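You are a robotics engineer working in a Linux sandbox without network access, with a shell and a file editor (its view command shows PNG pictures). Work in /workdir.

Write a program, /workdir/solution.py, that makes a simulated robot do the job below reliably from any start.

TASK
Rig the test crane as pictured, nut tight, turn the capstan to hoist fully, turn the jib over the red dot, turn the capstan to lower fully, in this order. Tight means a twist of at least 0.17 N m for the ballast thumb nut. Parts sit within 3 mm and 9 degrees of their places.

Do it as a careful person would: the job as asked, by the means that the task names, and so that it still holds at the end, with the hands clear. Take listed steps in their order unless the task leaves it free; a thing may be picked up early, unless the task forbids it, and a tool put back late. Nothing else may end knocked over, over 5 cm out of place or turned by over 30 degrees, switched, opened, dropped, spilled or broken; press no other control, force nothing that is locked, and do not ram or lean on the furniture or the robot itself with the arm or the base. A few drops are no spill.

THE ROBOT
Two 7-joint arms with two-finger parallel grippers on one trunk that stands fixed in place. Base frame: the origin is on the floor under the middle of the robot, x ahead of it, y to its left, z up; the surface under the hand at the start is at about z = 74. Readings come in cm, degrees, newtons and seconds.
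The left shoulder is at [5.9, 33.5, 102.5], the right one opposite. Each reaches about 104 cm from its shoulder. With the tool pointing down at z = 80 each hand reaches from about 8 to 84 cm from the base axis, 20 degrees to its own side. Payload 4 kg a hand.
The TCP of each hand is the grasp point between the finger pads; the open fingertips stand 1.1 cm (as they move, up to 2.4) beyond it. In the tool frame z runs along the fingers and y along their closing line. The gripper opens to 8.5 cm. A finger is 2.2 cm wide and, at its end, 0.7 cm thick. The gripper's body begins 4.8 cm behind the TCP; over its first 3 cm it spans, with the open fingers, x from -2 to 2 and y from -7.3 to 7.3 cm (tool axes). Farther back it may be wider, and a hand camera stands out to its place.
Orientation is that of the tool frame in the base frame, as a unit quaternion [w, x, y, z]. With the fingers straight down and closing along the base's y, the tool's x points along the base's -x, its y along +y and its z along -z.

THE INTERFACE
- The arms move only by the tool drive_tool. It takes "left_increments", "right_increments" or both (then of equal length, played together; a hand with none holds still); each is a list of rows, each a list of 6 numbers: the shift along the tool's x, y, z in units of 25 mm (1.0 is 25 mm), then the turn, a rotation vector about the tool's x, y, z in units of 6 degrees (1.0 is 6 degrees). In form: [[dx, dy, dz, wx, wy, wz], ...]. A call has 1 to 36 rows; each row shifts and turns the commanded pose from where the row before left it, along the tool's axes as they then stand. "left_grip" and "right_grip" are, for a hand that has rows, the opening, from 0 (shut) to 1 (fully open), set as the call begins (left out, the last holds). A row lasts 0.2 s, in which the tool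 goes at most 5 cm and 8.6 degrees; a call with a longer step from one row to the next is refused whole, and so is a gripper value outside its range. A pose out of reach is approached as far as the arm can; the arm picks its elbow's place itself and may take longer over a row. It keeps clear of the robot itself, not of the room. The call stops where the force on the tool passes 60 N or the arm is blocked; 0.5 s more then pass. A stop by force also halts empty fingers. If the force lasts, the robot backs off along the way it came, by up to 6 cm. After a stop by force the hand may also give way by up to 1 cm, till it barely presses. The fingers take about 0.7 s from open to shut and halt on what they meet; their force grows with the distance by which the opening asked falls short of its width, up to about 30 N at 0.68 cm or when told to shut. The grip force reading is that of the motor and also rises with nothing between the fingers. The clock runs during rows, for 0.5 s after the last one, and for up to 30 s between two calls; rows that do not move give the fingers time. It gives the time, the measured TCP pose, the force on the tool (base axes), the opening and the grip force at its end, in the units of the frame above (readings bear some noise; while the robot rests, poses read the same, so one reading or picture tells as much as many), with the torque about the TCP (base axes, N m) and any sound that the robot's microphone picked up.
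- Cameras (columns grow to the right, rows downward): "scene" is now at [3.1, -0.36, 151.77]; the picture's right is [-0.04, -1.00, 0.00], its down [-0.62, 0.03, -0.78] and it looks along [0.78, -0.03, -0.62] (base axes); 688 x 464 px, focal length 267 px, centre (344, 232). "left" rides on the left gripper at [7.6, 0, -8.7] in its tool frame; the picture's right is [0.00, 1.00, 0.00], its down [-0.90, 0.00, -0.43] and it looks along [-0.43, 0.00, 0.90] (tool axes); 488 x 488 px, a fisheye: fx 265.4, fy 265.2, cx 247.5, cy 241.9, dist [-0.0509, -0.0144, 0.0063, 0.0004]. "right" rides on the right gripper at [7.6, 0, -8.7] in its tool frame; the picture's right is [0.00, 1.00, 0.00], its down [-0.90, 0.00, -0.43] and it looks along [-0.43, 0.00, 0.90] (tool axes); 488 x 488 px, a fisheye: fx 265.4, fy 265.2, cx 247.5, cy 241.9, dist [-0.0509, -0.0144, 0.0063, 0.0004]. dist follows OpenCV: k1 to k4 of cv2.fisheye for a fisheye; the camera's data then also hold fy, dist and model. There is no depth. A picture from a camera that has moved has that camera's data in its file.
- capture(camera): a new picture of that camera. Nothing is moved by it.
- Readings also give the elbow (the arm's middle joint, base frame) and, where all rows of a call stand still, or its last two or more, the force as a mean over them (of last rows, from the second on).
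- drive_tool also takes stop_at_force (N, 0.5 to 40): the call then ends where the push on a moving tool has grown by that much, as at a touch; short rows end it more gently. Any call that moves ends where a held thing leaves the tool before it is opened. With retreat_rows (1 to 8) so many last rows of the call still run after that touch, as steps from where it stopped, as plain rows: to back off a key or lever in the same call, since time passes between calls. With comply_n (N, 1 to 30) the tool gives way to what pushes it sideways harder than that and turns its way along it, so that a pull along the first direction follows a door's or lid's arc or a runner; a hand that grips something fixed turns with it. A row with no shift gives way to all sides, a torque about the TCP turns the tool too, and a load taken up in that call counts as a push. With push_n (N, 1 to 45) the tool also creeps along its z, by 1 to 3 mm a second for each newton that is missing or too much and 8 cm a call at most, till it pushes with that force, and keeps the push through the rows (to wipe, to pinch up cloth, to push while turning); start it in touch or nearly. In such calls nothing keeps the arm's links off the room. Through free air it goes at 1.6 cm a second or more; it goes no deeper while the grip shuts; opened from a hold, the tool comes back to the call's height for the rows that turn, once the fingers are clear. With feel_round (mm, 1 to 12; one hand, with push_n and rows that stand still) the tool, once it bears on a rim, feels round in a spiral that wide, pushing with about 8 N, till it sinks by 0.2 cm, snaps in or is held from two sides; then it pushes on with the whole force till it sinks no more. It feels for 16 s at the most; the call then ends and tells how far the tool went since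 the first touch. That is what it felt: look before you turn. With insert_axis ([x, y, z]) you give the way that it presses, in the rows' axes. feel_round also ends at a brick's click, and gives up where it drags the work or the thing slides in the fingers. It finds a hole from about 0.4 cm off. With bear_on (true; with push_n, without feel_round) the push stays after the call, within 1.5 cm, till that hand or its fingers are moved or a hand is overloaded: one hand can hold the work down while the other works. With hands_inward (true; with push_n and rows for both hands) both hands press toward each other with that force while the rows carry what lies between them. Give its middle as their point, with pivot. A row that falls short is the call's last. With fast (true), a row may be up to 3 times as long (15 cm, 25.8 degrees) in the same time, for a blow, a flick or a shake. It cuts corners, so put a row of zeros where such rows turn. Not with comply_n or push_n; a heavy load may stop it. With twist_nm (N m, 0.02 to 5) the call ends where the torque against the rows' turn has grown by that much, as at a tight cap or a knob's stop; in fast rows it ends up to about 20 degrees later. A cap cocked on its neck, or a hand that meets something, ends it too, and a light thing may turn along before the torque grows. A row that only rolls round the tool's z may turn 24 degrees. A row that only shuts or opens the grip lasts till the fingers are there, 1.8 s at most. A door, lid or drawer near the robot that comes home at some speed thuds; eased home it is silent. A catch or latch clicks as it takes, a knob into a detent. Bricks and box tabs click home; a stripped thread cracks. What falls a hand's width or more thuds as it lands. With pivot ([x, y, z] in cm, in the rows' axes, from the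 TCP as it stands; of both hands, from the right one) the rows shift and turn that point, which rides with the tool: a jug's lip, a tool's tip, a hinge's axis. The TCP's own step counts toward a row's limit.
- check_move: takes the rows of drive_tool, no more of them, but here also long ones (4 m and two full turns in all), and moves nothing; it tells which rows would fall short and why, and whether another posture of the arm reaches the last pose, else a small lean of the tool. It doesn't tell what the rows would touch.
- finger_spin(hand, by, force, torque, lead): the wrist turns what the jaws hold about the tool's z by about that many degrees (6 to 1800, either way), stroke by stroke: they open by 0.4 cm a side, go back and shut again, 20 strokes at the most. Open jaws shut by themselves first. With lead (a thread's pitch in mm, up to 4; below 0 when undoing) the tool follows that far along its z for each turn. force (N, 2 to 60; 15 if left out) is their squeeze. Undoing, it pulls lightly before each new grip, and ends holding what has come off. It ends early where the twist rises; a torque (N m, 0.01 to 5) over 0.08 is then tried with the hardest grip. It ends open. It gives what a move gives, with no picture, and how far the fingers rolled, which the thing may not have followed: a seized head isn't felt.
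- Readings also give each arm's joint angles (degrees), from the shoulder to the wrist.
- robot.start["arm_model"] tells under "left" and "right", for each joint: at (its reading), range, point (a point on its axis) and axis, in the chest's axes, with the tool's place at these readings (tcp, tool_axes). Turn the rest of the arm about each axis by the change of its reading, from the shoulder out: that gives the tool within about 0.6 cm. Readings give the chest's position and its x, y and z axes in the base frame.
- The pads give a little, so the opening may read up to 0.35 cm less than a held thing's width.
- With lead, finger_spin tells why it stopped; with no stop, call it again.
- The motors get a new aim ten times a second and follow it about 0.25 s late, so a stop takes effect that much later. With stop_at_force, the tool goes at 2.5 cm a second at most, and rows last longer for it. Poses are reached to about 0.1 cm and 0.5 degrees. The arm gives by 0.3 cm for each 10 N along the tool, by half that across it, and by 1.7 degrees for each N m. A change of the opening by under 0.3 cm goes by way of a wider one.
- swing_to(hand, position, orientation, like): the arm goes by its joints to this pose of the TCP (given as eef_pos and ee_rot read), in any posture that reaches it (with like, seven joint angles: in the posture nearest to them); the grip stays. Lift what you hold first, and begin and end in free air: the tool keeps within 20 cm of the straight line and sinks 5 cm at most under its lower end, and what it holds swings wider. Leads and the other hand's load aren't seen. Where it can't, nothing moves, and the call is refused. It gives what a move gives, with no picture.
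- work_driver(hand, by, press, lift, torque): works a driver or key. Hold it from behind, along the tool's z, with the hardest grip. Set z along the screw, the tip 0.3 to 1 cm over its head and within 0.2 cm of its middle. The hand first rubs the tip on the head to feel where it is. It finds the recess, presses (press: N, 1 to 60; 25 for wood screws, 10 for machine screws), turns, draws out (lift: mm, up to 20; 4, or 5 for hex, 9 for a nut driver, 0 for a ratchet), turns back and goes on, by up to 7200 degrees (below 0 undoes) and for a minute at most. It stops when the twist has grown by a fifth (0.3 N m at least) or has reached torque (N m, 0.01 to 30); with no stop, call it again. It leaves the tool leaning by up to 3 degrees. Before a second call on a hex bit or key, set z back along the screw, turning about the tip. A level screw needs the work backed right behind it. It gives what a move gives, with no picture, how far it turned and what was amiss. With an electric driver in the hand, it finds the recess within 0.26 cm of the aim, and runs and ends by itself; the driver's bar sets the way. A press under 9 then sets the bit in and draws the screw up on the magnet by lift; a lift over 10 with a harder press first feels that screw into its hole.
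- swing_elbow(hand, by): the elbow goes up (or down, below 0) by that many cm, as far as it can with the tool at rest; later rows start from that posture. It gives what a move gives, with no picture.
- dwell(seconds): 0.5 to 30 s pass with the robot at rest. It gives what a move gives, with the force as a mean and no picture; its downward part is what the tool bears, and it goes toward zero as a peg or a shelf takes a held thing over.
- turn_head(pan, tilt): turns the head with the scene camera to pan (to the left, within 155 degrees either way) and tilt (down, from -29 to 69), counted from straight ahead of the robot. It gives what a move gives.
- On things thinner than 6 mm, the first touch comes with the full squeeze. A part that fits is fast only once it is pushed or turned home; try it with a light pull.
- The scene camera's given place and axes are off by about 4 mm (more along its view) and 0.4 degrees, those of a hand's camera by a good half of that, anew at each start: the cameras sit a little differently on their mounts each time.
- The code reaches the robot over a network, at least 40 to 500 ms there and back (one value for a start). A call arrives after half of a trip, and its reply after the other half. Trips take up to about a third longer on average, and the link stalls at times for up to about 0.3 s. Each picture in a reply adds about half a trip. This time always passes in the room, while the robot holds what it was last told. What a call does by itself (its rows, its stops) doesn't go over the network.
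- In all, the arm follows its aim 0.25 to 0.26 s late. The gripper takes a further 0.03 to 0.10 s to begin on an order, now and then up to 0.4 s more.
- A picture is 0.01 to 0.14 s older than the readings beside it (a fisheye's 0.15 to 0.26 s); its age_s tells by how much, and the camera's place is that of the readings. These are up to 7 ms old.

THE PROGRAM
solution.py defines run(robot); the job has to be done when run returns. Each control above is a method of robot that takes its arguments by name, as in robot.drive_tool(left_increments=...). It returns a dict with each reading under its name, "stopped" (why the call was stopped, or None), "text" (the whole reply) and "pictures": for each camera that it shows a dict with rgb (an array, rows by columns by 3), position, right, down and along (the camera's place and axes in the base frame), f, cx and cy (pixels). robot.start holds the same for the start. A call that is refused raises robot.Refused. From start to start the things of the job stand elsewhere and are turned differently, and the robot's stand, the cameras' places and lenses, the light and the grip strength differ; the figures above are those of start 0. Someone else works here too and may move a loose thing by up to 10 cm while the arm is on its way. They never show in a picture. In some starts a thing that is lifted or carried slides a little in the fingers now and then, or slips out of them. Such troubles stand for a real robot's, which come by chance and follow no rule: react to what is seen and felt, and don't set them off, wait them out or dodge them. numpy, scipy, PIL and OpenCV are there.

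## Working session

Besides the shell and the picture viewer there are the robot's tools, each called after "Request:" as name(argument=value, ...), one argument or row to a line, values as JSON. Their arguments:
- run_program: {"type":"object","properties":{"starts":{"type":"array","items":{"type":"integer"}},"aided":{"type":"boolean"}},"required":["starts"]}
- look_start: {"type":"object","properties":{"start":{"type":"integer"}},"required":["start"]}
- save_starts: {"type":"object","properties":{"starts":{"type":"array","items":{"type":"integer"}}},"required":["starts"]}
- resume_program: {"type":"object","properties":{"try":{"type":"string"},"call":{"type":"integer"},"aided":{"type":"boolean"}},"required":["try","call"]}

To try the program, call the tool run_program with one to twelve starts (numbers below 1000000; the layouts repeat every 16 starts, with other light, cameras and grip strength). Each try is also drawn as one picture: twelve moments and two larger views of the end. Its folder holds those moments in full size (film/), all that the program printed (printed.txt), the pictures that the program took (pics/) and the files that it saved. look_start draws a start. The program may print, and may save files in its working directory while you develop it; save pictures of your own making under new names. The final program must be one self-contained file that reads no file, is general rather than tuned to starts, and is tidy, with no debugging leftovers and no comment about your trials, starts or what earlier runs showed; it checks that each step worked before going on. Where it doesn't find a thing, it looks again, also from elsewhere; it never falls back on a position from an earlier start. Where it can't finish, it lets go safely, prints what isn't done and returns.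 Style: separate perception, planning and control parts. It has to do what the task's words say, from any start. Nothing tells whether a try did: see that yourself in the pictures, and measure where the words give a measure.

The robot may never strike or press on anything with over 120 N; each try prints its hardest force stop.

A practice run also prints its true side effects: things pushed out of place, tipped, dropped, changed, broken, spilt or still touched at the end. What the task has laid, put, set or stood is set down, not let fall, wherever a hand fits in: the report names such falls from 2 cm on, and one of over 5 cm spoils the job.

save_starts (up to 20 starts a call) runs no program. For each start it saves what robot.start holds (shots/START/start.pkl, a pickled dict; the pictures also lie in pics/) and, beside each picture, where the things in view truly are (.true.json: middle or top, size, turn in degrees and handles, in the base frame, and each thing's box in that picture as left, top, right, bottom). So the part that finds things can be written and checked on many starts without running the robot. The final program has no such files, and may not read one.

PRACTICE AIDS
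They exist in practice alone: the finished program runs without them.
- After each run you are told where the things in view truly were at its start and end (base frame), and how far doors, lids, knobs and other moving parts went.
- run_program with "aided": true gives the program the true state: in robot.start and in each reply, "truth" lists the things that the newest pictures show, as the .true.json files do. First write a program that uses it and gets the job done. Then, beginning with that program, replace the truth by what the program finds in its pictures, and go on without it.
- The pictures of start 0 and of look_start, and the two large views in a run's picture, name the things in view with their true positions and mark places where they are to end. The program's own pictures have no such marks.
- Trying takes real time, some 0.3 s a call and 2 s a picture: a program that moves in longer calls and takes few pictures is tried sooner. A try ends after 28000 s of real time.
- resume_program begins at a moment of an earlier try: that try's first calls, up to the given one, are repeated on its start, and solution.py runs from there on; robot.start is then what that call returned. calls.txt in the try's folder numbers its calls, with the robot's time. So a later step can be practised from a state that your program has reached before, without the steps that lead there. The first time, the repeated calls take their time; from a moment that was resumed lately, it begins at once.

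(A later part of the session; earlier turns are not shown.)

```bash
cd /workdir; cat src/c_vision.py src/d_world.py
```

```text
# =============================================================================
# Perception: pictures, and the fitting of shapes to them.
# =============================================================================

MAP_SPACING = 0.2
FAINTEST_SPOT = 0.05


def ramp(value, zero, one):
    return np.clip((value - zero) / (one - zero), 0, 1)


def colour_evidence(rgb):
    """For each colour of the shapes, how much each pixel speaks for it (above 0) or against it."""
    image = cv2.GaussianBlur(rgb.astype(np.float32), (0, 0), 0.6) + 2
    red, green, blue = image.transpose(2, 0, 1)
    light = image.mean(2)
    hue, warmth = (green - blue) / np.maximum(red - blue, 1), (red - blue) / red
    pallor = image.min(2) / image.max(2)
    around = cv2.medianBlur(light.clip(0, 255).astype(np.uint8), 41) + np.float32(2)
    filled = cv2.morphologyEx(light, cv2.MORPH_CLOSE, cv2.getStructuringElement(cv2.MORPH_ELLIPSE, (17, 17)))
    contrast = cv2.GaussianBlur(np.abs(light - cv2.GaussianBlur(light, (0, 0), 1.5)), (0, 0), 1.5) / light
    yellow = ramp(hue + warmth, 1.13, 1.27) * ramp(warmth, 0.12, 0.2) * ramp(hue, 0.4, 0.5) * ramp(hue, 1.25, 1.1)
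    greenness = ramp((green - np.maximum(red, blue)) / (green + 6), 0.03, 0.13)
    blueness = (blue - red) / (blue + 10)
    cast = np.median(blueness[(pallor > 0.6) & (light > 20) & (light < 240)])
    paper = cv2.dilate(ramp(pallor, 0.6, 0.7) * ramp(light, 110, 150), np.ones((3, 3)))
    return {
        "yellow": 2 * yellow - 1,
        "brass": 2 * np.maximum(yellow, 0.7 * ramp(light, 215, 240)) - 1,
        "red": 2 * ramp(hue, 0.35, 0.2) * ramp((red - green) / (red + 10), 0.25, 0.4) - 1,
        "green": 2 * greenness - 1,
        "not green": 1.5 - 2.5 * greenness,
        "blue": 2 * ramp(blueness - cast, 0.22, 0.33) - 1,
        "white": ramp(pallor, 0.55, 0.7) * ramp(light / around, 0.9, 1.3) * 1.5 - 0.5 - greenness,
        "black": 2 * ramp(light / around, 0.88, 0.6) * ramp(pallor, 0.3, 0.5) - 1,
        "speck": 3 * ramp(light / filled, 0.8, 0.55) * ramp(pallor, 0.35, 0.55) - 1,
        "dim": ramp(light / around, 1.0, 0.8) - 0.5 - greenness - yellow,
        "striped": 3.5 * ramp(contrast, 0.01, 0.06) - 0.3,
        "print": 1.5 * paper * cv2.dilate(ramp(contrast, 0.03, 0.08), np.ones((15, 15))) - 0.5,
    }


def edge_evidence(image):
    """The edge through each pixel, as a vector at twice the angle of its normal and at most 1 long."""
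    soft = cv2.GaussianBlur(image, (0, 0), 0.7)
    dx, dy = cv2.Sobel(soft, -1, 1, 0, scale=1 / 8), cv2.Sobel(soft, -1, 0, 1, scale=1 / 8)
    energy = (dx * dx + dy * dy).sum(2)
    return np.stack([(dx * dx - dy * dy).sum(2), 2 * (dx * dy).sum(2)]) / (energy + 0.03 ** 2)


def spot_evidence(image):
    """How much each pixel is the middle of a small dark spot; a dark line doesn't count."""
    def at_scale(blur):
        light = cv2.GaussianBlur(np.log(image.mean(2) + 0.06), (0, 0), blur)
        xx, yy, xy = (cv2.Sobel(light, -1, *order, scale=0.3 * blur ** 2) for order in ((2, 0), (0, 2), (1, 1)))
        return (xx + yy) / 2 - np.hypot((xx - yy) / 2, xy)

    return (at_scale(2.0) + at_scale(3.2)) / 2


def lookup(image, pixels, blend=cv2.INTER_LINEAR):
    pixels = np.asarray(pixels, np.float32)
    return cv2.remap(image, pixels[..., 0], pixels[..., 1], blend, borderMode=cv2.BORDER_REPLICATE)


@dataclass
class Mount:
    """Where a camera sits on what carries it."""
    frame: np.ndarray


class View:
    """A picture and the pose of the camera's carrier; width is the opening of the fingers in it."""

    def __init__(self, picture, carrier, mount, width=None):
        self.carrier, self.mount = carrier, mount
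        self.focal = np.array([picture["f"], picture.get("fy", picture["f"])])
        self.centre = np.array([picture["cx"], picture["cy"]])
        self.fisheye = picture["dist"] if picture.get("model") == "fisheye" else None
        self.image = picture["rgb"].astype(np.float32) / 255
        self.colours = colour_evidence(picture["rgb"])
        self.edges, self.spots = edge_evidence(self.image), spot_evidence(self.image)
        self.in_front = [] if width is None else [Thing(gripper(round(width, 1)), carrier)]

    @property
    def frame(self):
        return self.carrier @ self.mount.frame

    @property
    def eye(self):
        return self.frame[:3, 3]

    def project(self, points):
        frame = self.frame
        x, y, z = np.moveaxis((points - frame[:3, 3]) @ frame[:3, :3], -1, 0)
        if self.fisheye is None:
            scale = 1 / np.maximum(z, 1e-3)
        else:
            radial = np.sqrt(x * x + y * y) + 1e-9
            angle = np.minimum(np.arctan2(radial, z), 1.3)
            scale = angle * np.polyval([*self.fisheye[::-1], 1], angle * angle) / radial
        return self.centre + self.focal * np.stack([x * scale, y * scale], -1)

    def linearise(self, points):
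        """The points' pixels, and how these move for each cm along the base's axes."""
        pixels = self.project(points + 0.01 * np.eye(4, 3)[:, None])
        return pixels[3], 100 * (pixels[:3] - pixels[3]).transpose(1, 0, 2)

    def sees(self, points, things=()):
        """Which of the points lie in the picture, hidden neither by the hand nor by the things."""
        pixels = self.project(points)
        seen = ((pixels > 4) & (pixels < np.array(self.image.shape[1::-1]) - 5)).all(-1)
        if self.fisheye is not None:
            seen &= np.linalg.norm(pixels - self.centre, axis=-1) < 0.95 * self.focal[0]
        offsets = points - self.eye
        offsets = offsets - 0.08 * unit(offsets)
        for thing in [*self.in_front, *things]:
            if seen.any():
                seen[seen] = thing.blocks(self.eye, offsets[seen]) > 1
        return seen

    def eyes(self, poses):
        return np.einsum("kji,kj->ki", poses[:, :3, :3], self.eye - poses[:, :3, 3])

    def outline(self, shape, poses, others):
        """The edge points that show of a shape in each of the poses: which pose, the point, its pixel,
        how that moves, the edge's normal in the picture and whether it is a rim."""
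        which, edge, rim = shape.outline(self.eyes(poses))
        points, tangents = np.einsum("nij,nkj->kni", poses[which, :3, :3], shape.edges[edge, :2])
        points = points + poses[which, :3, 3]
        seen = self.sees(points, others)
        pixels, moves = self.linearise(points[seen])
        along = unit(np.einsum("ni,nij->nj", tangents[seen], moves))
        return which[seen], points[seen], pixels, moves, along[:, ::-1] * (-1, 1), rim[seen]

    def find_edges(self, pixels, normals, reach):
        """How far along its normal the best edge lies from each pixel, and how strong it is."""
        offsets = np.arange(-reach - 1, reach + 1.01, 0.5)
        lines = pixels[:, None] + offsets[:, None] * normals[:, None]
        beside = normals[:, None, ::-1] * (-1, 1)
        profiles = np.mean([lookup(self.image, lines + k * beside, cv2.INTER_CUBIC) for k in (-1, 0, 1)], 0)
        slope = 2 * np.linalg.norm(ndimage.gaussian_filter1d(profiles, 1.0, 1, order=1, mode="nearest"), axis=-1)
        before, here, after = slope[:, :-2], slope[:, 1:-1], slope[:, 2:]
        merit = ((here >= before) & (here > after)) * here * np.exp(-(offsets[1:-1] / reach) ** 2)
        best = np.arange(len(pixels)), merit.argmax(1)
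        fraction = (before - after)[best] / np.minimum((before - 2 * here + after)[best], -1e-9) / 2
        return offsets[1:-1][best[1]] + fraction.clip(-1, 1) / 2, here[best] * (merit[best] > 0)


def gather(image, pixels, moves, offsets):
    """The image's values at each pixel (rows) once its point is shifted by each offset (columns)."""
    columns, rows = (np.float32(pixels[:, axis, None]) + np.float32(moves[:, :, axis]) @ np.float32(offsets.T)
                     for axis in (0, 1))
    pieces = [cv2.remap(image, columns[i:i + 30000], rows[i:i + 30000], cv2.INTER_LINEAR)
              for i in range(0, len(rows), 30000)]
    return np.concatenate(pieces) if pieces else rows


def rate(shape, poses, view, others, offsets):
    """The evidence for a shape in each of the poses (rows), shifted by each of the offsets (columns).
    Also, for the first of them, what was found and what was sought of its colour, rim and area."""
    def total(which, weights, values):
        return np.float32((which == np.arange(len(poses))[:, None]) * weights) @ values

    which, patch, areas = shape.faces(view.eyes(poses))
    points = np.einsum("nij,nj->ni", poses[which, :3, :3], shape.patches[patch, 0]) + poses[which, :3, 3]
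    seen = view.sees(points, others)
    scores, tally = np.zeros((len(poses), len(offsets))), np.zeros((3, 2))
    tally[2] = areas[seen].sum(), areas.sum()
    for colour in set(shape.colours[patch[seen]]) - {""}:
        mine = seen & (shape.colours[patch] == colour)
        found = total(which[mine], areas[mine], gather(view.colours[colour], *view.linearise(points[mine]), offsets))
        scores += found
        if colour == shape.colour:
            tally[0] = (found[0, 0] + areas[mine].sum()) / 2, areas[mine].sum()
    which, _, pixels, moves, normals, rim = view.outline(shape, poses, others)
    doubled = normals[:, 0] ** 2 - normals[:, 1] ** 2, 2 * normals.prod(1)
    edges = sum(gather(image, pixels, moves, offsets) * np.float32(part[:, None])
                for image, part in zip(view.edges, doubled))
    tally[1] = edges[rim, 0].sum(), rim.sum()
    weight = 0.3 * shape.radius * shape.spacing
    return scores + total(which, weight, edges - np.float32(0.1 + 0.3 * rim[:, None])), tally


@dataclass
class Match:
    """How well pictures bear out a thing: a score, and the shares found of its colour, rim and area."""
    thing: Thing
    score: float
    colour: float
    rim: float
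    shown: float


def judge(thing, views, others):
    scores, tallies = zip(*(rate(thing.shape, thing.pose[None], view, others, np.zeros((1, 3))) for view in views))
    found, sought = np.sum(tallies, 0).T
    return Match(thing, float(np.sum(scores)), *(found / (sought + 1e-6)))


def slack(shift, height, tilt, yaw):
    """How far a pose may be off, as standard deviations along and about the base's axes."""
    return np.array([shift, shift, height, tilt, tilt, yaw], float)


def adjust(things, slacks, views, others, reaches, mount=None, axes=np.eye(3)):
    """Shift and turn the things, and the mount if one is given, till their outlines lie on the edges
    in the views. reaches says how far off edges are looked for in each round (pixels)."""
    count = len(things) + (mount is not None)
    spread = np.concatenate([*slacks, *([slack(0.3, 0.3, 0.5, 0.5)] if mount else [])])
    gone, six_axes = np.zeros(6 * count), np.kron(np.eye(2), axes)
    for reach in reaches:
        slopes, gaps, weights = [np.zeros((0, 6 * count))], [np.zeros(0)], [np.zeros(0)]
        for view, (index, thing) in itertools.product(views, enumerate(things)):
            rest = [*others, *things[:index], *things[index + 1:]]
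            _, points, pixels, moves, normals, rim = view.outline(thing.shape, thing.pose[None], rest)
            if not len(points):
                continue
            gap, strength = view.find_edges(pixels, normals, reach)
            pull = np.einsum("nij,nj->ni", moves, normals)
            slope = np.zeros((len(points), count, 6))
            slope[:, index] = np.c_[pull, np.radians(np.cross(points - thing.middle, pull))] @ six_axes
            if mount is not None:
                slope[:, -1] = -np.c_[pull, np.radians(np.cross(points - view.eye, pull))] \
                    @ np.kron(np.eye(2), view.carrier[:3, :3])
            slopes.append(slope.reshape(len(points), -1))
            gaps.append(gap)
            weights.append(ramp(strength, 0.006, 0.04) * np.where(rim, 1.0, 0.4))
        slope, gap, weight = map(np.concatenate, (slopes, gaps, weights))
        change = np.zeros(6 * count)
        for _ in range(8):
            trust = weight / (1 + ((gap - slope @ change) / (reach / 5)) ** 2)
            change = np.linalg.solve(slope.T @ (slope * trust[:, None]) + np.diag(spread ** -2),
                                     slope.T @ (trust * gap) - gone / spread ** 2)
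        gone += change
        things = [thing.moved(six_axes @ part) for thing, part in zip(things, change.reshape(-1, 6))]
        if mount is not None:
            mount.frame = nudged(mount.frame, change[-6:])
    return things


def grid(span, spacing):
    """Level offsets that cover a square."""
    ticks = np.arange(-round(span / spacing), round(span / spacing) + 1) * spacing
    return np.stack(np.meshgrid(ticks, ticks, 0.0, indexing="ij"), -1).reshape(-1, 3)


def slide(shape, poses, view, others, span):
    """Each of the poses shifted level, within a span, to where the view bears it out best; and the scores."""
    poses = np.array(poses)
    for spacing in (max(span / 5, shape.spacing), shape.spacing / 2):
        offsets = grid(span, spacing)
        scores, _ = rate(shape, poses, view, others, offsets)
        poses[:, :3, 3] += offsets[scores.argmax(1)]
        span = 0.6 * spacing
    return poses, scores.max(1)


def unexplained(view, points, known):
    """Which of the points show in the view with no known thing in front of them or behind them."""
    free = view.sees(points)
    for thing in known:
        free[free] = np.isinf(thing.blocks(view.eye, points[free] - view.eye))
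    return free


def level_map(view, image, centre, span, height):
    """A square of points on a level at that height, and the image's values at them."""
    points = grid(span, MAP_SPACING) + (centre[0], centre[1], height)
    side = round(np.sqrt(len(points)))
    return points, lookup(image, view.project(points).reshape(side, side, 2))


def blobs(view, colour, centre, span, height, known):
    """Middles and areas of the unexplained patches of a colour, as they fall on a level; largest first."""
    points, values = level_map(view, view.colours[colour], centre, span + 5, height)
    marked = values > 0
    marked[marked] = unexplained(view, points[marked.ravel()], known)
    marked = ndimage.binary_opening(marked, np.ones((2, 2)))
    labels = (ndimage.label(ndimage.binary_dilation(marked, np.ones((3, 3))))[0] * marked).ravel()
    counts = np.bincount(labels)
    sums = np.stack([np.bincount(labels, column) for column in points.T], -1)
    found = [(sums[i] / counts[i], counts[i] * MAP_SPACING ** 2) for i in np.argsort(-counts) if i and counts[i]]
    return [(spot, area) for spot, area in found if np.abs(spot[:2] - centre[:2]).max() < span]


def is_witness(view, point, first):
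    """Whether a view is near enough to a point, and far enough round from the first, to tell how far off it is."""
    return np.linalg.norm(view.eye - point) < 42 and angle_between(view.eye - point, first.eye - point) > 12


def specks(views, centre, span, known):
    """Where the unexplained dark spots of the first view are in space, by the other views that show them
    too; the clearest first."""
    first, heights = views[0], TABLE + np.arange(0.3, 5.4, 0.15)
    points, values = level_map(first, first.spots, centre, span, TABLE + 2.5)
    peaks = (values == cv2.dilate(values, np.ones((7, 7)))) & (values > FAINTEST_SPOT)
    points = points[peaks.ravel()][np.argsort(-values[peaks])]
    found = []
    for point in points[unexplained(first, points, known)][:20]:
        line = first.eye + np.outer((heights - first.eye[2]) / (point[2] - first.eye[2]), point - first.eye)
        support, witnesses = np.zeros(len(line)), np.zeros(len(line))
        for view in views[1:]:
            if is_witness(view, point, first):
                seen = view.sees(line, known)
                support += seen * lookup(view.spots, view.project(line)[None])[0].clip(0, 4 * FAINTEST_SPOT)
                witnesses += seen
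        support /= witnesses + 0.3
        if support.max() > FAINTEST_SPOT:
            found.append((support.max(), line[support.argmax()]))
    return [point for _, point in sorted(found, key=lambda pair: -pair[0])]


# =============================================================================
# Perception: what stands where on the table.
# =============================================================================


class World:
    """The things found so far. The fitted parts are posed in the crane's frame, the loose ones in the
    base frame. doubt is how far the fixtures may be off."""

    def __init__(self, crane, dot, board, leaflet):
        self.crane, self.dot, self.board, self.leaflet = crane, dot, board, leaflet
        self.site = Thing(SITE, crane.pose)
        self.fitted, self.loose, self.doubt = [], [], 1.5

    def move_crane(self, frame):
        """The jib turns by itself, but the site shifts with it."""
        shift = frame[:3, 3] - self.crane.pose[:3, 3]
        self.site, self.dot = (Thing(thing.shape, shifted(thing.pose, shift)) for thing in (self.site, self.dot))
        self.crane = Thing(self.crane.shape, frame)

    def add_fitted(self, part):
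        self.fitted.append(part)
        solids = [*self.crane.shape.solids, *(Placed(part.pose, solid) for solid in part.shape.solids)]
        self.crane = Thing(Shape(CRANE.name, solids, CRANE.spacing, CRANE.colour), self.crane.pose)

    def on_crane(self, thing):
        return Thing(thing.shape, self.crane.pose @ thing.pose)

    def fixtures(self):
        return [thing for thing in (self.crane, self.site, self.board, self.leaflet) if thing]

    def details(self):
        return [Thing(ROPE, self.crane.pose), Thing(BOARD_PINS, self.board.pose)]

    def clutter(self, colour=""):
        """What could be taken for a part of that colour; not the plain surfaces that one may lie on."""
        known = [Thing(CRANE if colour == "green" else WORKS, self.crane.pose), Thing(TRACKS, self.site.pose),
                 Thing(DOT_SURROUND, self.dot.pose), self.leaflet, *self.details(), *map(self.on_crane, self.fitted)]
        return [thing for thing in known if thing]

    def ground(self, points):
        """Height of the surface under each point."""
        points = np.atleast_2d(points)
        heights = np.full(len(points), TABLE)
        for thing in (self.board, self.site, self.crane):
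            slab = thing.shape.solids[0]
            local = apply(inverse(thing.pose), points)
            over = ((local[:, :2] > slab.low[:2]) & (local[:, :2] < slab.high[:2])).all(1)
            if thing is self.crane:
                over &= local[:, 2] > -1
            heights[over] = thing.pose[2, 3] + slab.high[2]
        return heights

    def ground_seen(self, eye, spot):
        """Height of the surface on which a small thing lies that shows toward the spot."""
        line = eye + np.outer((TABLE + 1 + np.arange(8, -0.1, -0.2) - eye[2]) / (spot[2] - eye[2]), spot - eye)
        heights = self.ground(line)
        return heights[np.argmax(line[:, 2] <= heights + 1.1)]

    def lies_level(self, part):
        """Whether the part's foot is on one surface, not across an edge."""
        corners = part.corners
        foot = corners[corners[:, 2] < corners[:, 2].min() + 0.3]
        return np.ptp(self.ground(np.r_[foot, [part.middle]])) < 0.1


def laid(shape, rotation, eye, toward, ground):
    """The shape so turned, lying on the ground with its mark on the sight line from the eye."""
    lift = -((shape.corners - shape.mark) @ rotation[2]).min()
    mark = eye + (toward - eye) * (ground + lift - eye[2]) / (toward[2] - eye[2])
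    return pose(mark - rotation @ shape.mark, rotation)


def resting_turns(shape, spacing=15):
    for up in shape.rests:
        if abs(up[2]) > 0.999:
            period = shape.period
        else:
            period = 180 if shape in (SLAB, KNOB) else 360
        yield [turn(Z * yaw) @ turn(swing_onto(up, Z)) for yaw in range(0, max(period, 1), spacing)]


def guesses(shapes, view, spot, ground, others, eye):
    """Resting poses of the shapes near a spot that fit the view, best first."""
    found = []
    for shape in shapes:
        for turns in resting_turns(shape):
            poses = [laid(shape, rotation, eye, spot, ground) for rotation in turns]
            poses, scores = slide(shape, poses, view, others, shape.play)
            peaks = (scores >= np.roll(scores, 1)) & (scores >= np.roll(scores, -1))
            found += [(Thing(shape, poses[i]), scores[i]) for i in np.flatnonzero(peaks)]
    return [thing for thing, _ in sorted(found, key=lambda pair: -pair[1])]


def refind(thing, views, others, span, swing):
    """A level thing, looked for within a span of its pose and within a swing of its heading."""
    turned = [thing.moved(np.r_[0, 0, 0, 0, 0, yaw]).pose for yaw in np.arange(-swing, swing + 0.1, 2.0)]
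    poses, scores = slide(thing.shape, turned, views[0], others, span)
    best, = adjust([Thing(thing.shape, poses[scores.argmax()])], [slack(1, 0.01, 0.01, 3)], views, others, (5, 3, 2))
    return judge(best, views, others)


def find_fixture(shape, view, height, others, centre=(65, 0), span=55):
    """A level thing whose origin is at that height, within a span of the centre; None if it doesn't show."""
    matches = []
    coloured = shape.patches[shape.colours == shape.colour, 0].mean(0)
    for spot, area in blobs(view, shape.colour, centre, span, height + coloured[2], others)[:3]:
        if area > 2 * shape.radius:
            for guess in guesses([shape], view, spot, height + shape.bounds.low[2], others, spot + 100 * Z)[:2]:
                matches.append(refind(guess, [view], others, 3, 8))
    matches = [match for match in matches if match.rim > 0.3]
    return max(matches, key=lambda match: match.score).thing if matches else None


def find_world(view):
    """The fixtures in a picture of the whole table; None unless it shows those that the job needs."""
    crane = find_fixture(CRANE, view, TABLE + DECK_HEIGHT, [])
    if not crane:
        return None
    dot = find_fixture(DOT, view, TABLE + PLATE_HEIGHT, [crane], crane.pose[:3, 3], JIB_REACH + 2)
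    board = find_fixture(BOARD, view, TABLE, [crane])
    if not dot or not board:
        return None
    return World(crane, dot, board, find_fixture(LEAFLET, view, TABLE, [crane, board, Thing(SITE, crane.pose)]))


def fit_part(guess, views, world, others):
    """The guess made exact. It is kept level unless it lies across an edge or clearly leans."""
    ground = world.ground(guess.middle)[0]
    guess = Thing(guess.shape, shifted(guess.pose, Z * (ground - guess.corners[:, 2].min())))
    level, = adjust([guess], [slack(0.6, 0.1, 0.3, 10)], views, others, (5, 3, 2))
    free, = adjust([level], [slack(0.6, 0.5, 12, 10)], views, others, (4, 4, 3, 2))
    level, free = judge(level, views, others), judge(free, views, others)
    margin = 0.1 if world.lies_level(level.thing) else 0.0
    return free if free.score > level.score + margin * abs(level.score) else level


def merit(match):
    """A match's score; where the pictures leave a doubt, a part is taken to stand the right way up."""
    return match.score + 0.05 * abs(match.score) * (match.thing.tilt < 30)


def is_convincing(match):
    return match.shown > 0.6 and min(match.colour, match.rim) > 0.4 and min(match.colour, 0.8) + match.rim > 1.2


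def recognise(shapes, views, spot, world, others, earlier=()):
    """The part that best explains what the first view shows toward a spot; earlier ones are tried too."""
    ground = world.ground_seen(views[0].eye, spot)
    tried = [*guesses(shapes, views[0], spot, ground, others, views[0].eye)[:6], *earlier]
    return max((fit_part(guess, views, world, others) for guess in tried), key=merit)


# The colours that give parts away: the parts that have them, and the patch's least and greatest area.
GIVEAWAYS = {"yellow": ((SLAB, NUT), 0.8, 70), "green": ((HOOD, CAB), 1.5, 70), "red": ((KNOB,), 2, 25)}


def lookalikes(shape):
    return next((shapes for shapes, _, _ in GIVEAWAYS.values() if shape in shapes), (shape,))


def scan_colours(view, centre, span, world, wanted):
    """Coloured parts not yet known, within a span of the centre, of the wanted kinds or like them."""
    found = []
    for colour, (shapes, least, most) in GIVEAWAYS.items():
        tried = []
        while set(shapes) & set(wanted) and len(tried) < 8:
            known = world.loose + found
            patches = blobs(view, colour, centre, span, TABLE + 1.5, world.clutter(colour) + known)
            spots = [spot for spot, area in patches
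                     if least < area < most and all(level_distance(spot, old) > 1 for old in tried)]
            if not spots:
                break
            tried.append(spots[0])
            match = recognise(shapes, [view], spots[0], world, world.fixtures() + known)
            if is_convincing(match) and all(level_distance(match.thing.middle, part.middle) > 1.5 for part in known):
                found.append(match.thing)
    return found


def find_stack(views, centre, span, world):
    """The exhaust stack within a span of the centre, or None. It mirrors what is round it, so only its dark
    tip gives it away; the tip's height tells whether it stands."""
    first, others, matches = views[0], world.fixtures() + world.loose, []
    tips = [(tip, tip[2] - world.ground(tip)[0]) for tip in specks(views, centre, span, world.clutter() + world.loose)]
    standing, lying = ([tip for tip in tips if low < tip[1] < high] for low, high in ((2.3, 4.4), (0.2, 1.5)))
    for tip, height in standing[:3] + lying[:2]:
        witnesses = sorted((view for view in views if is_witness(view, tip, first) and view.sees(tip[None], others)[0]),
                           key=lambda view: np.linalg.norm(view.eye - tip))
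        tried = [guess for guess in guesses([STACK], first, tip, tip[2] - height, others, first.eye)
                 if (guess.tilt < 45) == (height > 2)]
        matches += [fit_part(guess, [first, *witnesses[:2]], world, others) for guess in tried[:3]]
    matches = [match for match in matches if match.score > 1.5 and match.colour > 0.6 and match.shown > 0.6
               and match.rim > (0.3 if match.thing.tilt < 45 else 0.45)]
    return max(matches, key=merit).thing if matches else None


def examine(part, views, world):
    """What close views show where a part was seen, exactly; None if they show no part there."""
    if part.shape is STACK:
        return find_stack(views, part.mark, 4, world)
    match = recognise(lookalikes(part.shape), views, part.middle, world, world.fixtures() + world.loose, [part])
    return match.thing if is_convincing(match) else None


def fit_held(held, view, others):
    """A part as it really sits in the fingers, which leave it free to slide and tip only along their pads.
    One view hardly tells a shift to the side from sinking: a small one is taken as the first, a large one
    as the second."""
    tool = view.carrier

    def fit(start, sideways, sinking, tipping):
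        spread = np.array([sideways, 0.03, sinking, 0.3, tipping, 0.3])
        thing, = adjust([Thing(held.shape, tool @ start)], [spread], [view], others, (6, 4, 3, 2), axes=tool[:3, :3])
        return replace(judge(thing, [view], others), thing=Thing(held.shape, inverse(tool) @ thing.pose))

    match, sunk = fit(held.pose, 0.2, 0.1, 0.3), fit(shifted(held.pose, 0.4 * Z), 0.03, 0.3, 0.3)
    if sunk.thing.middle[2] > held.middle[2] + 0.27 and sunk.score > match.score - 0.05 * abs(match.score):
        match = sunk
    tipped = fit(match.thing.pose, 0.1, 0.1, 4.0)
    return tipped if tipped.score > match.score + 0.1 * abs(match.score) + 0.3 else match


def fit_on_peg(part, lead_in, views, world):
    """The best match for a part at its home on the crane, or up to its lead-in above that."""
    others = world.fixtures()
    home = world.on_crane(part)
    fits = [adjust([home.moved(np.r_[0, 0, gap, 0, 0, 0])], [slack(0.1, 0.2, 1.5, 2)], views, others, (4, 3, 2))[0]
            for gap in np.arange(0, lead_in + 0.2, 0.4)]
    return max((judge(fit, views, others) for fit in fits), key=lambda match: match.score)


def hook_height(views, world):
    """How high over the deck the hook block hangs; None if it doesn't show."""
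    hook = Thing(HOOK, world.crane.pose @ pose((JIB_REACH, 0, 0)))
    others = [Thing(TRACKS, world.site.pose), world.crane]
    offsets = np.concatenate([grid(0.3, 0.1) + Z * height for height in np.arange(-2.6, 6.7, 0.1)])
    best = None
    for height in np.arange(-2, 6.1, 2.0):
        near = offsets[np.abs(offsets[:, 2] - height) <= 1] - Z * height
        there = shifted(hook.pose, Z * height)
        scores = sum(rate(HOOK, there[None], view, others, near)[0][0] for view in views)
        match = judge(Thing(HOOK, shifted(there, near[scores.argmax()])), views, others)
        best = match if best is None or match.score > best.score else best
    return best.thing.pose[2, 3] - world.crane.pose[2, 3] if best.colour > 0.5 else None
```

```bash
cd /workdir; cat dev/lib.py dev/lg.sh; cat dev/hooks.py 2>/dev/null | head -120; ls dev; ls runs | tail -15
```

```text
import sys,time,glob,json,pickle
sys.path.insert(0,'/workdir/dev')
for _f in sorted(glob.glob('/workdir/src/[a-g]_*.py')): exec(compile(open(_f).read(),_f,'exec'))
import geo
def cam_frame(c): return pose(c['position'],geo.axes(c).T)
def mkview(d,mount=None):
    if d.get('model')!='fisheye': return View(d,cam_frame(d),Mount(np.eye(4)))
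    return View(d,cam_frame(d)@inverse(NOMINAL_MOUNT),mount or Mount(NOMINAL_MOUNT),d.get('width',8.5))
def T_(t): return t['things'] if isinstance(t,dict) else t
NAMES={SLAB:'ballast slab',NUT:'ballast thumb nut',HOOD:'engine hood',STACK:'exhaust stack',CAB:'crane cab',KNOB:'capstan knob'}
def draw(view,things,crop=None,N=488,others=()):
    im=(view.image*255).astype(np.uint8);k=1;c=np.zeros(2)
    if crop is not None:
        uv=view.project(crop.corners);c=(uv.min(0)+uv.max(0))/2;h=(uv.max(0)-uv.min(0)).max()/2*1.2+8;k=N/2/h
        A=np.array([[k,0,N/2-k*c[0]],[0,k,N/2-k*c[1]]]);im=cv2.warpAffine(im,A,(N,N),flags=cv2.INTER_CUBIC);c=A[:,2]
    im=np.ascontiguousarray(im)
    for t in things:
        p=view.outline(t.shape,t.pose[None],[o for o in others if o is not t])[1]
        for a in view.project(p): cv2.circle(im,tuple(int(x) for x in np.round((a*k+c)*8)),5 if crop is None else 8,(255,0,255),-1,cv2.LINE_AA,3)
    return im
BYNAME={s.name:s for s in NAMES}
def loadall(p):
    out=[]
    with open(p,'rb') as f:
        while True:
            try: out.append(pickle.load(f))
            except EOFError: return out
class Run:
    def __init__(s,name):
        s.name=name; d='/workdir/runs/'+name; s.pics={}; n=0
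        for c,a,r in loadall(d+'/replies.pkl')[1:]:
            if c=='capture' and not isinstance(r,str):
                n+=1; s.pics[n]=(r['pictures'][a['camera']],T_(r.get('truth') or []))
        s.states={x['pic']:x for x in loadall(d+'/states.pkl')}
        s.final={x['side']:x['mount'] for x in s.states.values()}
    def view(s,n):
        x=s.states[n]; return View(s.pics[n][0],x['carrier'],Mount(s.final[x['side']]),x['width'])
    def world(s,n):
        x=s.states[n]; w=World(Thing(CRANE,x['crane']),Thing(DOT,x['dot']),Thing(BOARD,x['board']),Thing(LEAFLET,x['leaflet']) if x['leaflet'] is not None else None)
        w.site=Thing(SITE,x['site']); w.doubt=0
        for f in FITTINGS[:x['fitted']]: w.add_fitted(f.part)
        w.loose=[Thing(BYNAME[a],b) for a,b in x['loose']]; return w
    def truth(s,n,name=None): return [t for t in s.pics[n][1] if name in (None,t['name'])]
    def held(s,n): a,b=s.states[n]['held']; return Thing(BYNAME[a],b)
def crop(view,p,half,N=240):
    uv=view.project(np.array(p,float)); h=half*view.focal[0]/np.linalg.norm(view.eye-p); k=N/2/h
    A=np.array([[k,0,N/2-k*uv[0]],[0,k,N/2-k*uv[1]]]); return cv2.warpAffine((view.image*255).astype(np.uint8),A,(N,N),flags=cv2.INTER_CUBIC)
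import re
from PIL import Image
class OldRun:
    def __init__(s,name,piv):
        s.d='/workdir/runs/'+name; s.states={}; w={}; s.piv=piv; s.mounts={}
        s.files=sorted((f for f in glob.glob(s.d+'/pics/*.png') if '/000_' not in f),key=lambda f:int(f.split('/')[-1].split('_')[0]))
        for l in open(s.d+'/log.txt'):
            m=re.search(r'drive_tool (\w) .* w([0-9.]+) j',l)
            if m: w[m[1]]=float(m[2])
            m=re.search(r'cpu=\S+ (\S+) capture (\w)  PIC (\d+)',l)
            if m: s.states[int(m[3])]=dict(where=m[1],width=w.get(m[2]),side=m[2])
    def view(s,n):
        f=s.files[n-1]; d=json.load(open(f[:-4]+'.json')); d['rgb']=np.array(Image.open(f).convert('RGB')); d['width']=s.states[n]['width']
        return mkview(d,s.mounts.get(s.states[n]['side']))
    def calibrate(s):
        import os
        f='/tmp/cal_%s.pkl'%s.d.split('/')[-1]; w=s.world()
        if os.path.exists(f):
            a,b,c,d,e=pickle.load(open(f,'rb')); s.mounts={'r':Mount(a),'l':Mount(b)}; w.crane=Thing(CRANE,c); w.site=Thing(SITE,c); w.board=Thing(BOARD,d); w.dot=Thing(DOT,e); return w
        s.mounts={'r':Mount(NOMINAL_MOUNT),'l':Mount(NOMINAL_MOUNT)}
        R=[s.view(n) for n,x in s.states.items() if 'calib' in x['where'] and x['side']=='r'][-8:]
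        L=[s.view(n) for n,x in s.states.items() if 'calib' in x['where'] and x['side']=='l'][:4]
        crane,=adjust([w.crane],[slack(0.6,0.01,0.03,1)],R,[],(8,6,4,3,2,2),s.mounts['r'])
        w.crane,w.site=crane,Thing(SITE,crane.pose); w.dot=refind(w.dot,R,[crane],2,0).thing
        w.board,_=adjust([w.board,crane],[slack(0.6,0.01,0.03,1),slack(0.03,0.01,0.03,0.1)],L,[],(8,6,4,3,2,2),s.mounts['l'])
        pickle.dump((s.mounts['r'].frame,s.mounts['l'].frame,crane.pose,w.board.pose,w.dot.pose),open(f,'wb')); return w
    def world(s,n=0):
        c=pose((*s.piv,80.68),turn(Z*-90)); w=World(Thing(CRANE,c),Thing(DOT,c@pose((-7.4,12.85,-5.38))),Thing(BOARD,pose((s.piv[0]+3.5,s.piv[1]+32,74))),Thing(LEAFLET,pose((s.piv[0]+31,s.piv[1]+16,74)))); w.doubt=0; return w
#!/bin/sh
grep -v "check_move.*every row" runs/$1/log.txt | sed 's/|\?\(left\|right\) joints allow[^|]*//; s/ j\[[^]]*\]//; s/cpu=[0-9.]* //; s/drive_tool //; s/increm=/n/; s/, /,/g'


# ---- development hooks ----
import pickle, time, traceback, sys
_LOG = open("log.txt", "w", buffering=1)
_REP = open("replies.pkl", "wb")
_S = {"n": 0, "truth": [], "pic": 0, "cpu": time.process_time(), "bench": None}
_NAMES = {"ballast slab": "ballast slab", "thumb nut": "ballast thumb nut", "engine hood": "engine hood",
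          "exhaust stack": "exhaust stack", "cab": "crane cab", "capstan knob": "capstan knob", "crane": "jib",
          "parts board": "crane parts board"}
def _log(*a): print(*a, file=_LOG)
def _r(v, n=2): return np.round(np.asarray(v, float), n).tolist()
_print = print
def print(*a, **k):
    if "file" not in k: _print("#####", *a, file=_LOG); a = ("%.0f" % _S.get("clock", 0),) + a
    _print(*a, **k)
def _stack():
    names = []; f = sys._getframe(2)
    while f:
        n = f.f_code.co_name
        if n not in ("call", "_call", "<lambda>", "persist", "job", "run", "_run", "inner", "<module>", "drive", "<genexpr>", "_persist") and f.f_globals is globals(): names.append(n)
        f = f.f_back
    return ">".join(names[::-1][-4:])
_old_call = Body.call
def _call(self, control, **arguments):
    cpu = time.process_time() - _S["cpu"]
    try:
        reply = _old_call(self, control, **arguments)
    except Setback as e:
        pickle.dump((control, arguments, str(e)), _REP); _log("REFUSED", control, e); raise
    _S["n"] += 1
    if type(self.robot).__name__ not in ("R", "Mock"): pickle.dump((control, arguments, dict(reply)), _REP); _REP.flush()
    if reply.get("truth"):
        t = reply["truth"]; _S["truth"] = t["things"] if isinstance(t, dict) else t
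    _S["clock"] = self.readings["clock"]
    side = arguments.get("hand") or arguments.get("camera") or ("left" if "left_increments" in arguments else "right")
    extra = [l for l in reply["text"].split("\n") if l and not l.startswith(("left_", "right_", "chest", "head pan", "clock", "truth"))]
    extra = "|".join(extra).replace("the force on the tool changed by as much as was asked; the commanded pose now lies on the row's line, as far along as the tool got", "TOUCH")
    short = {k: (len(v) if "increments" in k else _r(v)) for k, v in arguments.items() if k not in ("hand", "camera", "like", "orientation")}
    line = "%d t=%.1f cpu=%.1f %s %s %s %s" % (_S["n"], _S["clock"], cpu, _stack(), control, side[0], " ".join("%s=%s" % (k.replace(side + "_", "")[:6], v) for k, v in short.items()))
    b = _S["bench"]
    if b and side in ("left", "right") and control not in ("check_move", "capture"):
        arm = getattr(b, side)
        line += " -> %s F%s M%s w%.2f j%s" % (_r(arm.station), _r(arm.read("contact_force"), 1), _r(arm.read("wrist_torque")), arm.width, [int(j) for j in arm.read("joint angles")])
    if control == "capture": _S["pic"] += 1; extra = "PIC %d" % _S["pic"]
    _log(line, extra[:400])
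    _S["cpu"] = time.process_time()
    return reply
Body.call = _call
def _thing(t):
    if t is None: return "None"
    s = "%s %s yaw %.1f tilt %.1f" % (t.shape.name, _r(t.pose[:3, 3] if t.shape.name == "crane" else t.middle), heading(t.pose[:3, 0]), t.tilt)
    c = [u for u in _S["truth"] if u["name"] == _NAMES.get(t.shape.name)]
    if c:
        key = "pivot" if t.shape.name == "crane" else "centre"; mine = t.pose[:3, 3] if key == "pivot" else t.middle
        u = min(c, key=lambda u: np.linalg.norm(mine - u[key]))
        s += " ERR %s tyaw %s ttilt %s" % (_r(mine - u[key]), u.get("yaw", u.get("now")), u.get("tilt"))
    return s
def _show(r, name, a):
    if isinstance(r, Match):
        t = Thing(r.thing.shape, a[1].carrier @ r.thing.pose) if name == "fit_held" else r.thing
        return "%s score %.1f col %.2f rim %.2f shown %.2f" % (_thing(t), r.score, r.colour, r.rim, r.shown) + (" HELD d%s" % _r(difference(r.thing.pose, a[0].pose)) if name == "fit_held" else "")
    if isinstance(r, Thing): return _thing(r)
    if isinstance(r, list): return " ; ".join(_show(x, name, a) for x in r)
    return str(r)
def _wrap(name, owner=None):
    old = getattr(owner, name) if owner else globals()[name]
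    def inner(*a, **k):
        r = old(*a, **k)
        if name != "judge" or sys._getframe(1).f_code.co_name in ("pick", "calibrate"): _log("   *", name, _show(r, name, a))
        return r
    setattr(owner, name, inner) if owner else globals().__setitem__(name, inner)
for _n in ("recognise", "fit_held", "refind", "fit_on_peg", "hook_height", "scan_colours", "find_stack", "judge"): _wrap(_n)
for _n in ("lower", "engage", "gap_on_peg"): _wrap(_n, Fitter)
_old_init = Bench.__init__
def _init(self, robot): _old_init(self, robot); _S["bench"] = self
Bench.__init__ = _init
_old_run = run
def run(robot):
    if type(robot).__name__ not in ("R", "Mock"): pickle.dump(dict(robot.start), _REP)
    try:
        _old_run(robot)
    except Exception:
        print(traceback.format_exc()[-1500:])
    print("calls", _S["n"], "pics", _S["pic"], "cpu %.0f" % time.process_time())
_ST = open("states.pkl", "wb")
_old_look = Arm.look
def _look(self):
    v = _old_look(self); w = _S["bench"].world
    P = lambda t: t and (t.shape.name, t.pose)
    pickle.dump(dict(pic=_S["pic"], side=self.side, carrier=v.carrier, mount=self.mount.frame, width=self.width, where=_stack(), held=P(self.held),
        crane=w.crane.pose, site=w.site.pose, dot=w.dot.pose, board=w.board.pose, leaflet=w.leaflet and w.leaflet.pose, fitted=len(w.fitted), loose=[P(t) for t in w.loose]), _ST); _ST.flush()
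    return v
Arm.look = _look
V.pkl
arm0.py
base.py
cal_core.py
cal_crane.py
cal_parts.py
cal_site.py
colstat.py
e1.py
e2.py
e3.py
e4.py
e5.py
e6.py
e6lib.py
e7.py
ed.py
geo.py
hooks.py
lg.sh
lib.py
mock.py
replay.py
show.py
statehook.py
store.pkl
t_cal.py
t_held.py
t_scan.py
t_scene.py
t_tip.py
t_tip2.py
t_tip3.py
t_world.py
tmp.py
undef.py
013_start11
013_start4
013_start7
014_start101
014_start102
014_start103
014_start104
014_start105
014_start106
014_start108
014_start109
014_start110
014_start111
014_start98
014_start99
```

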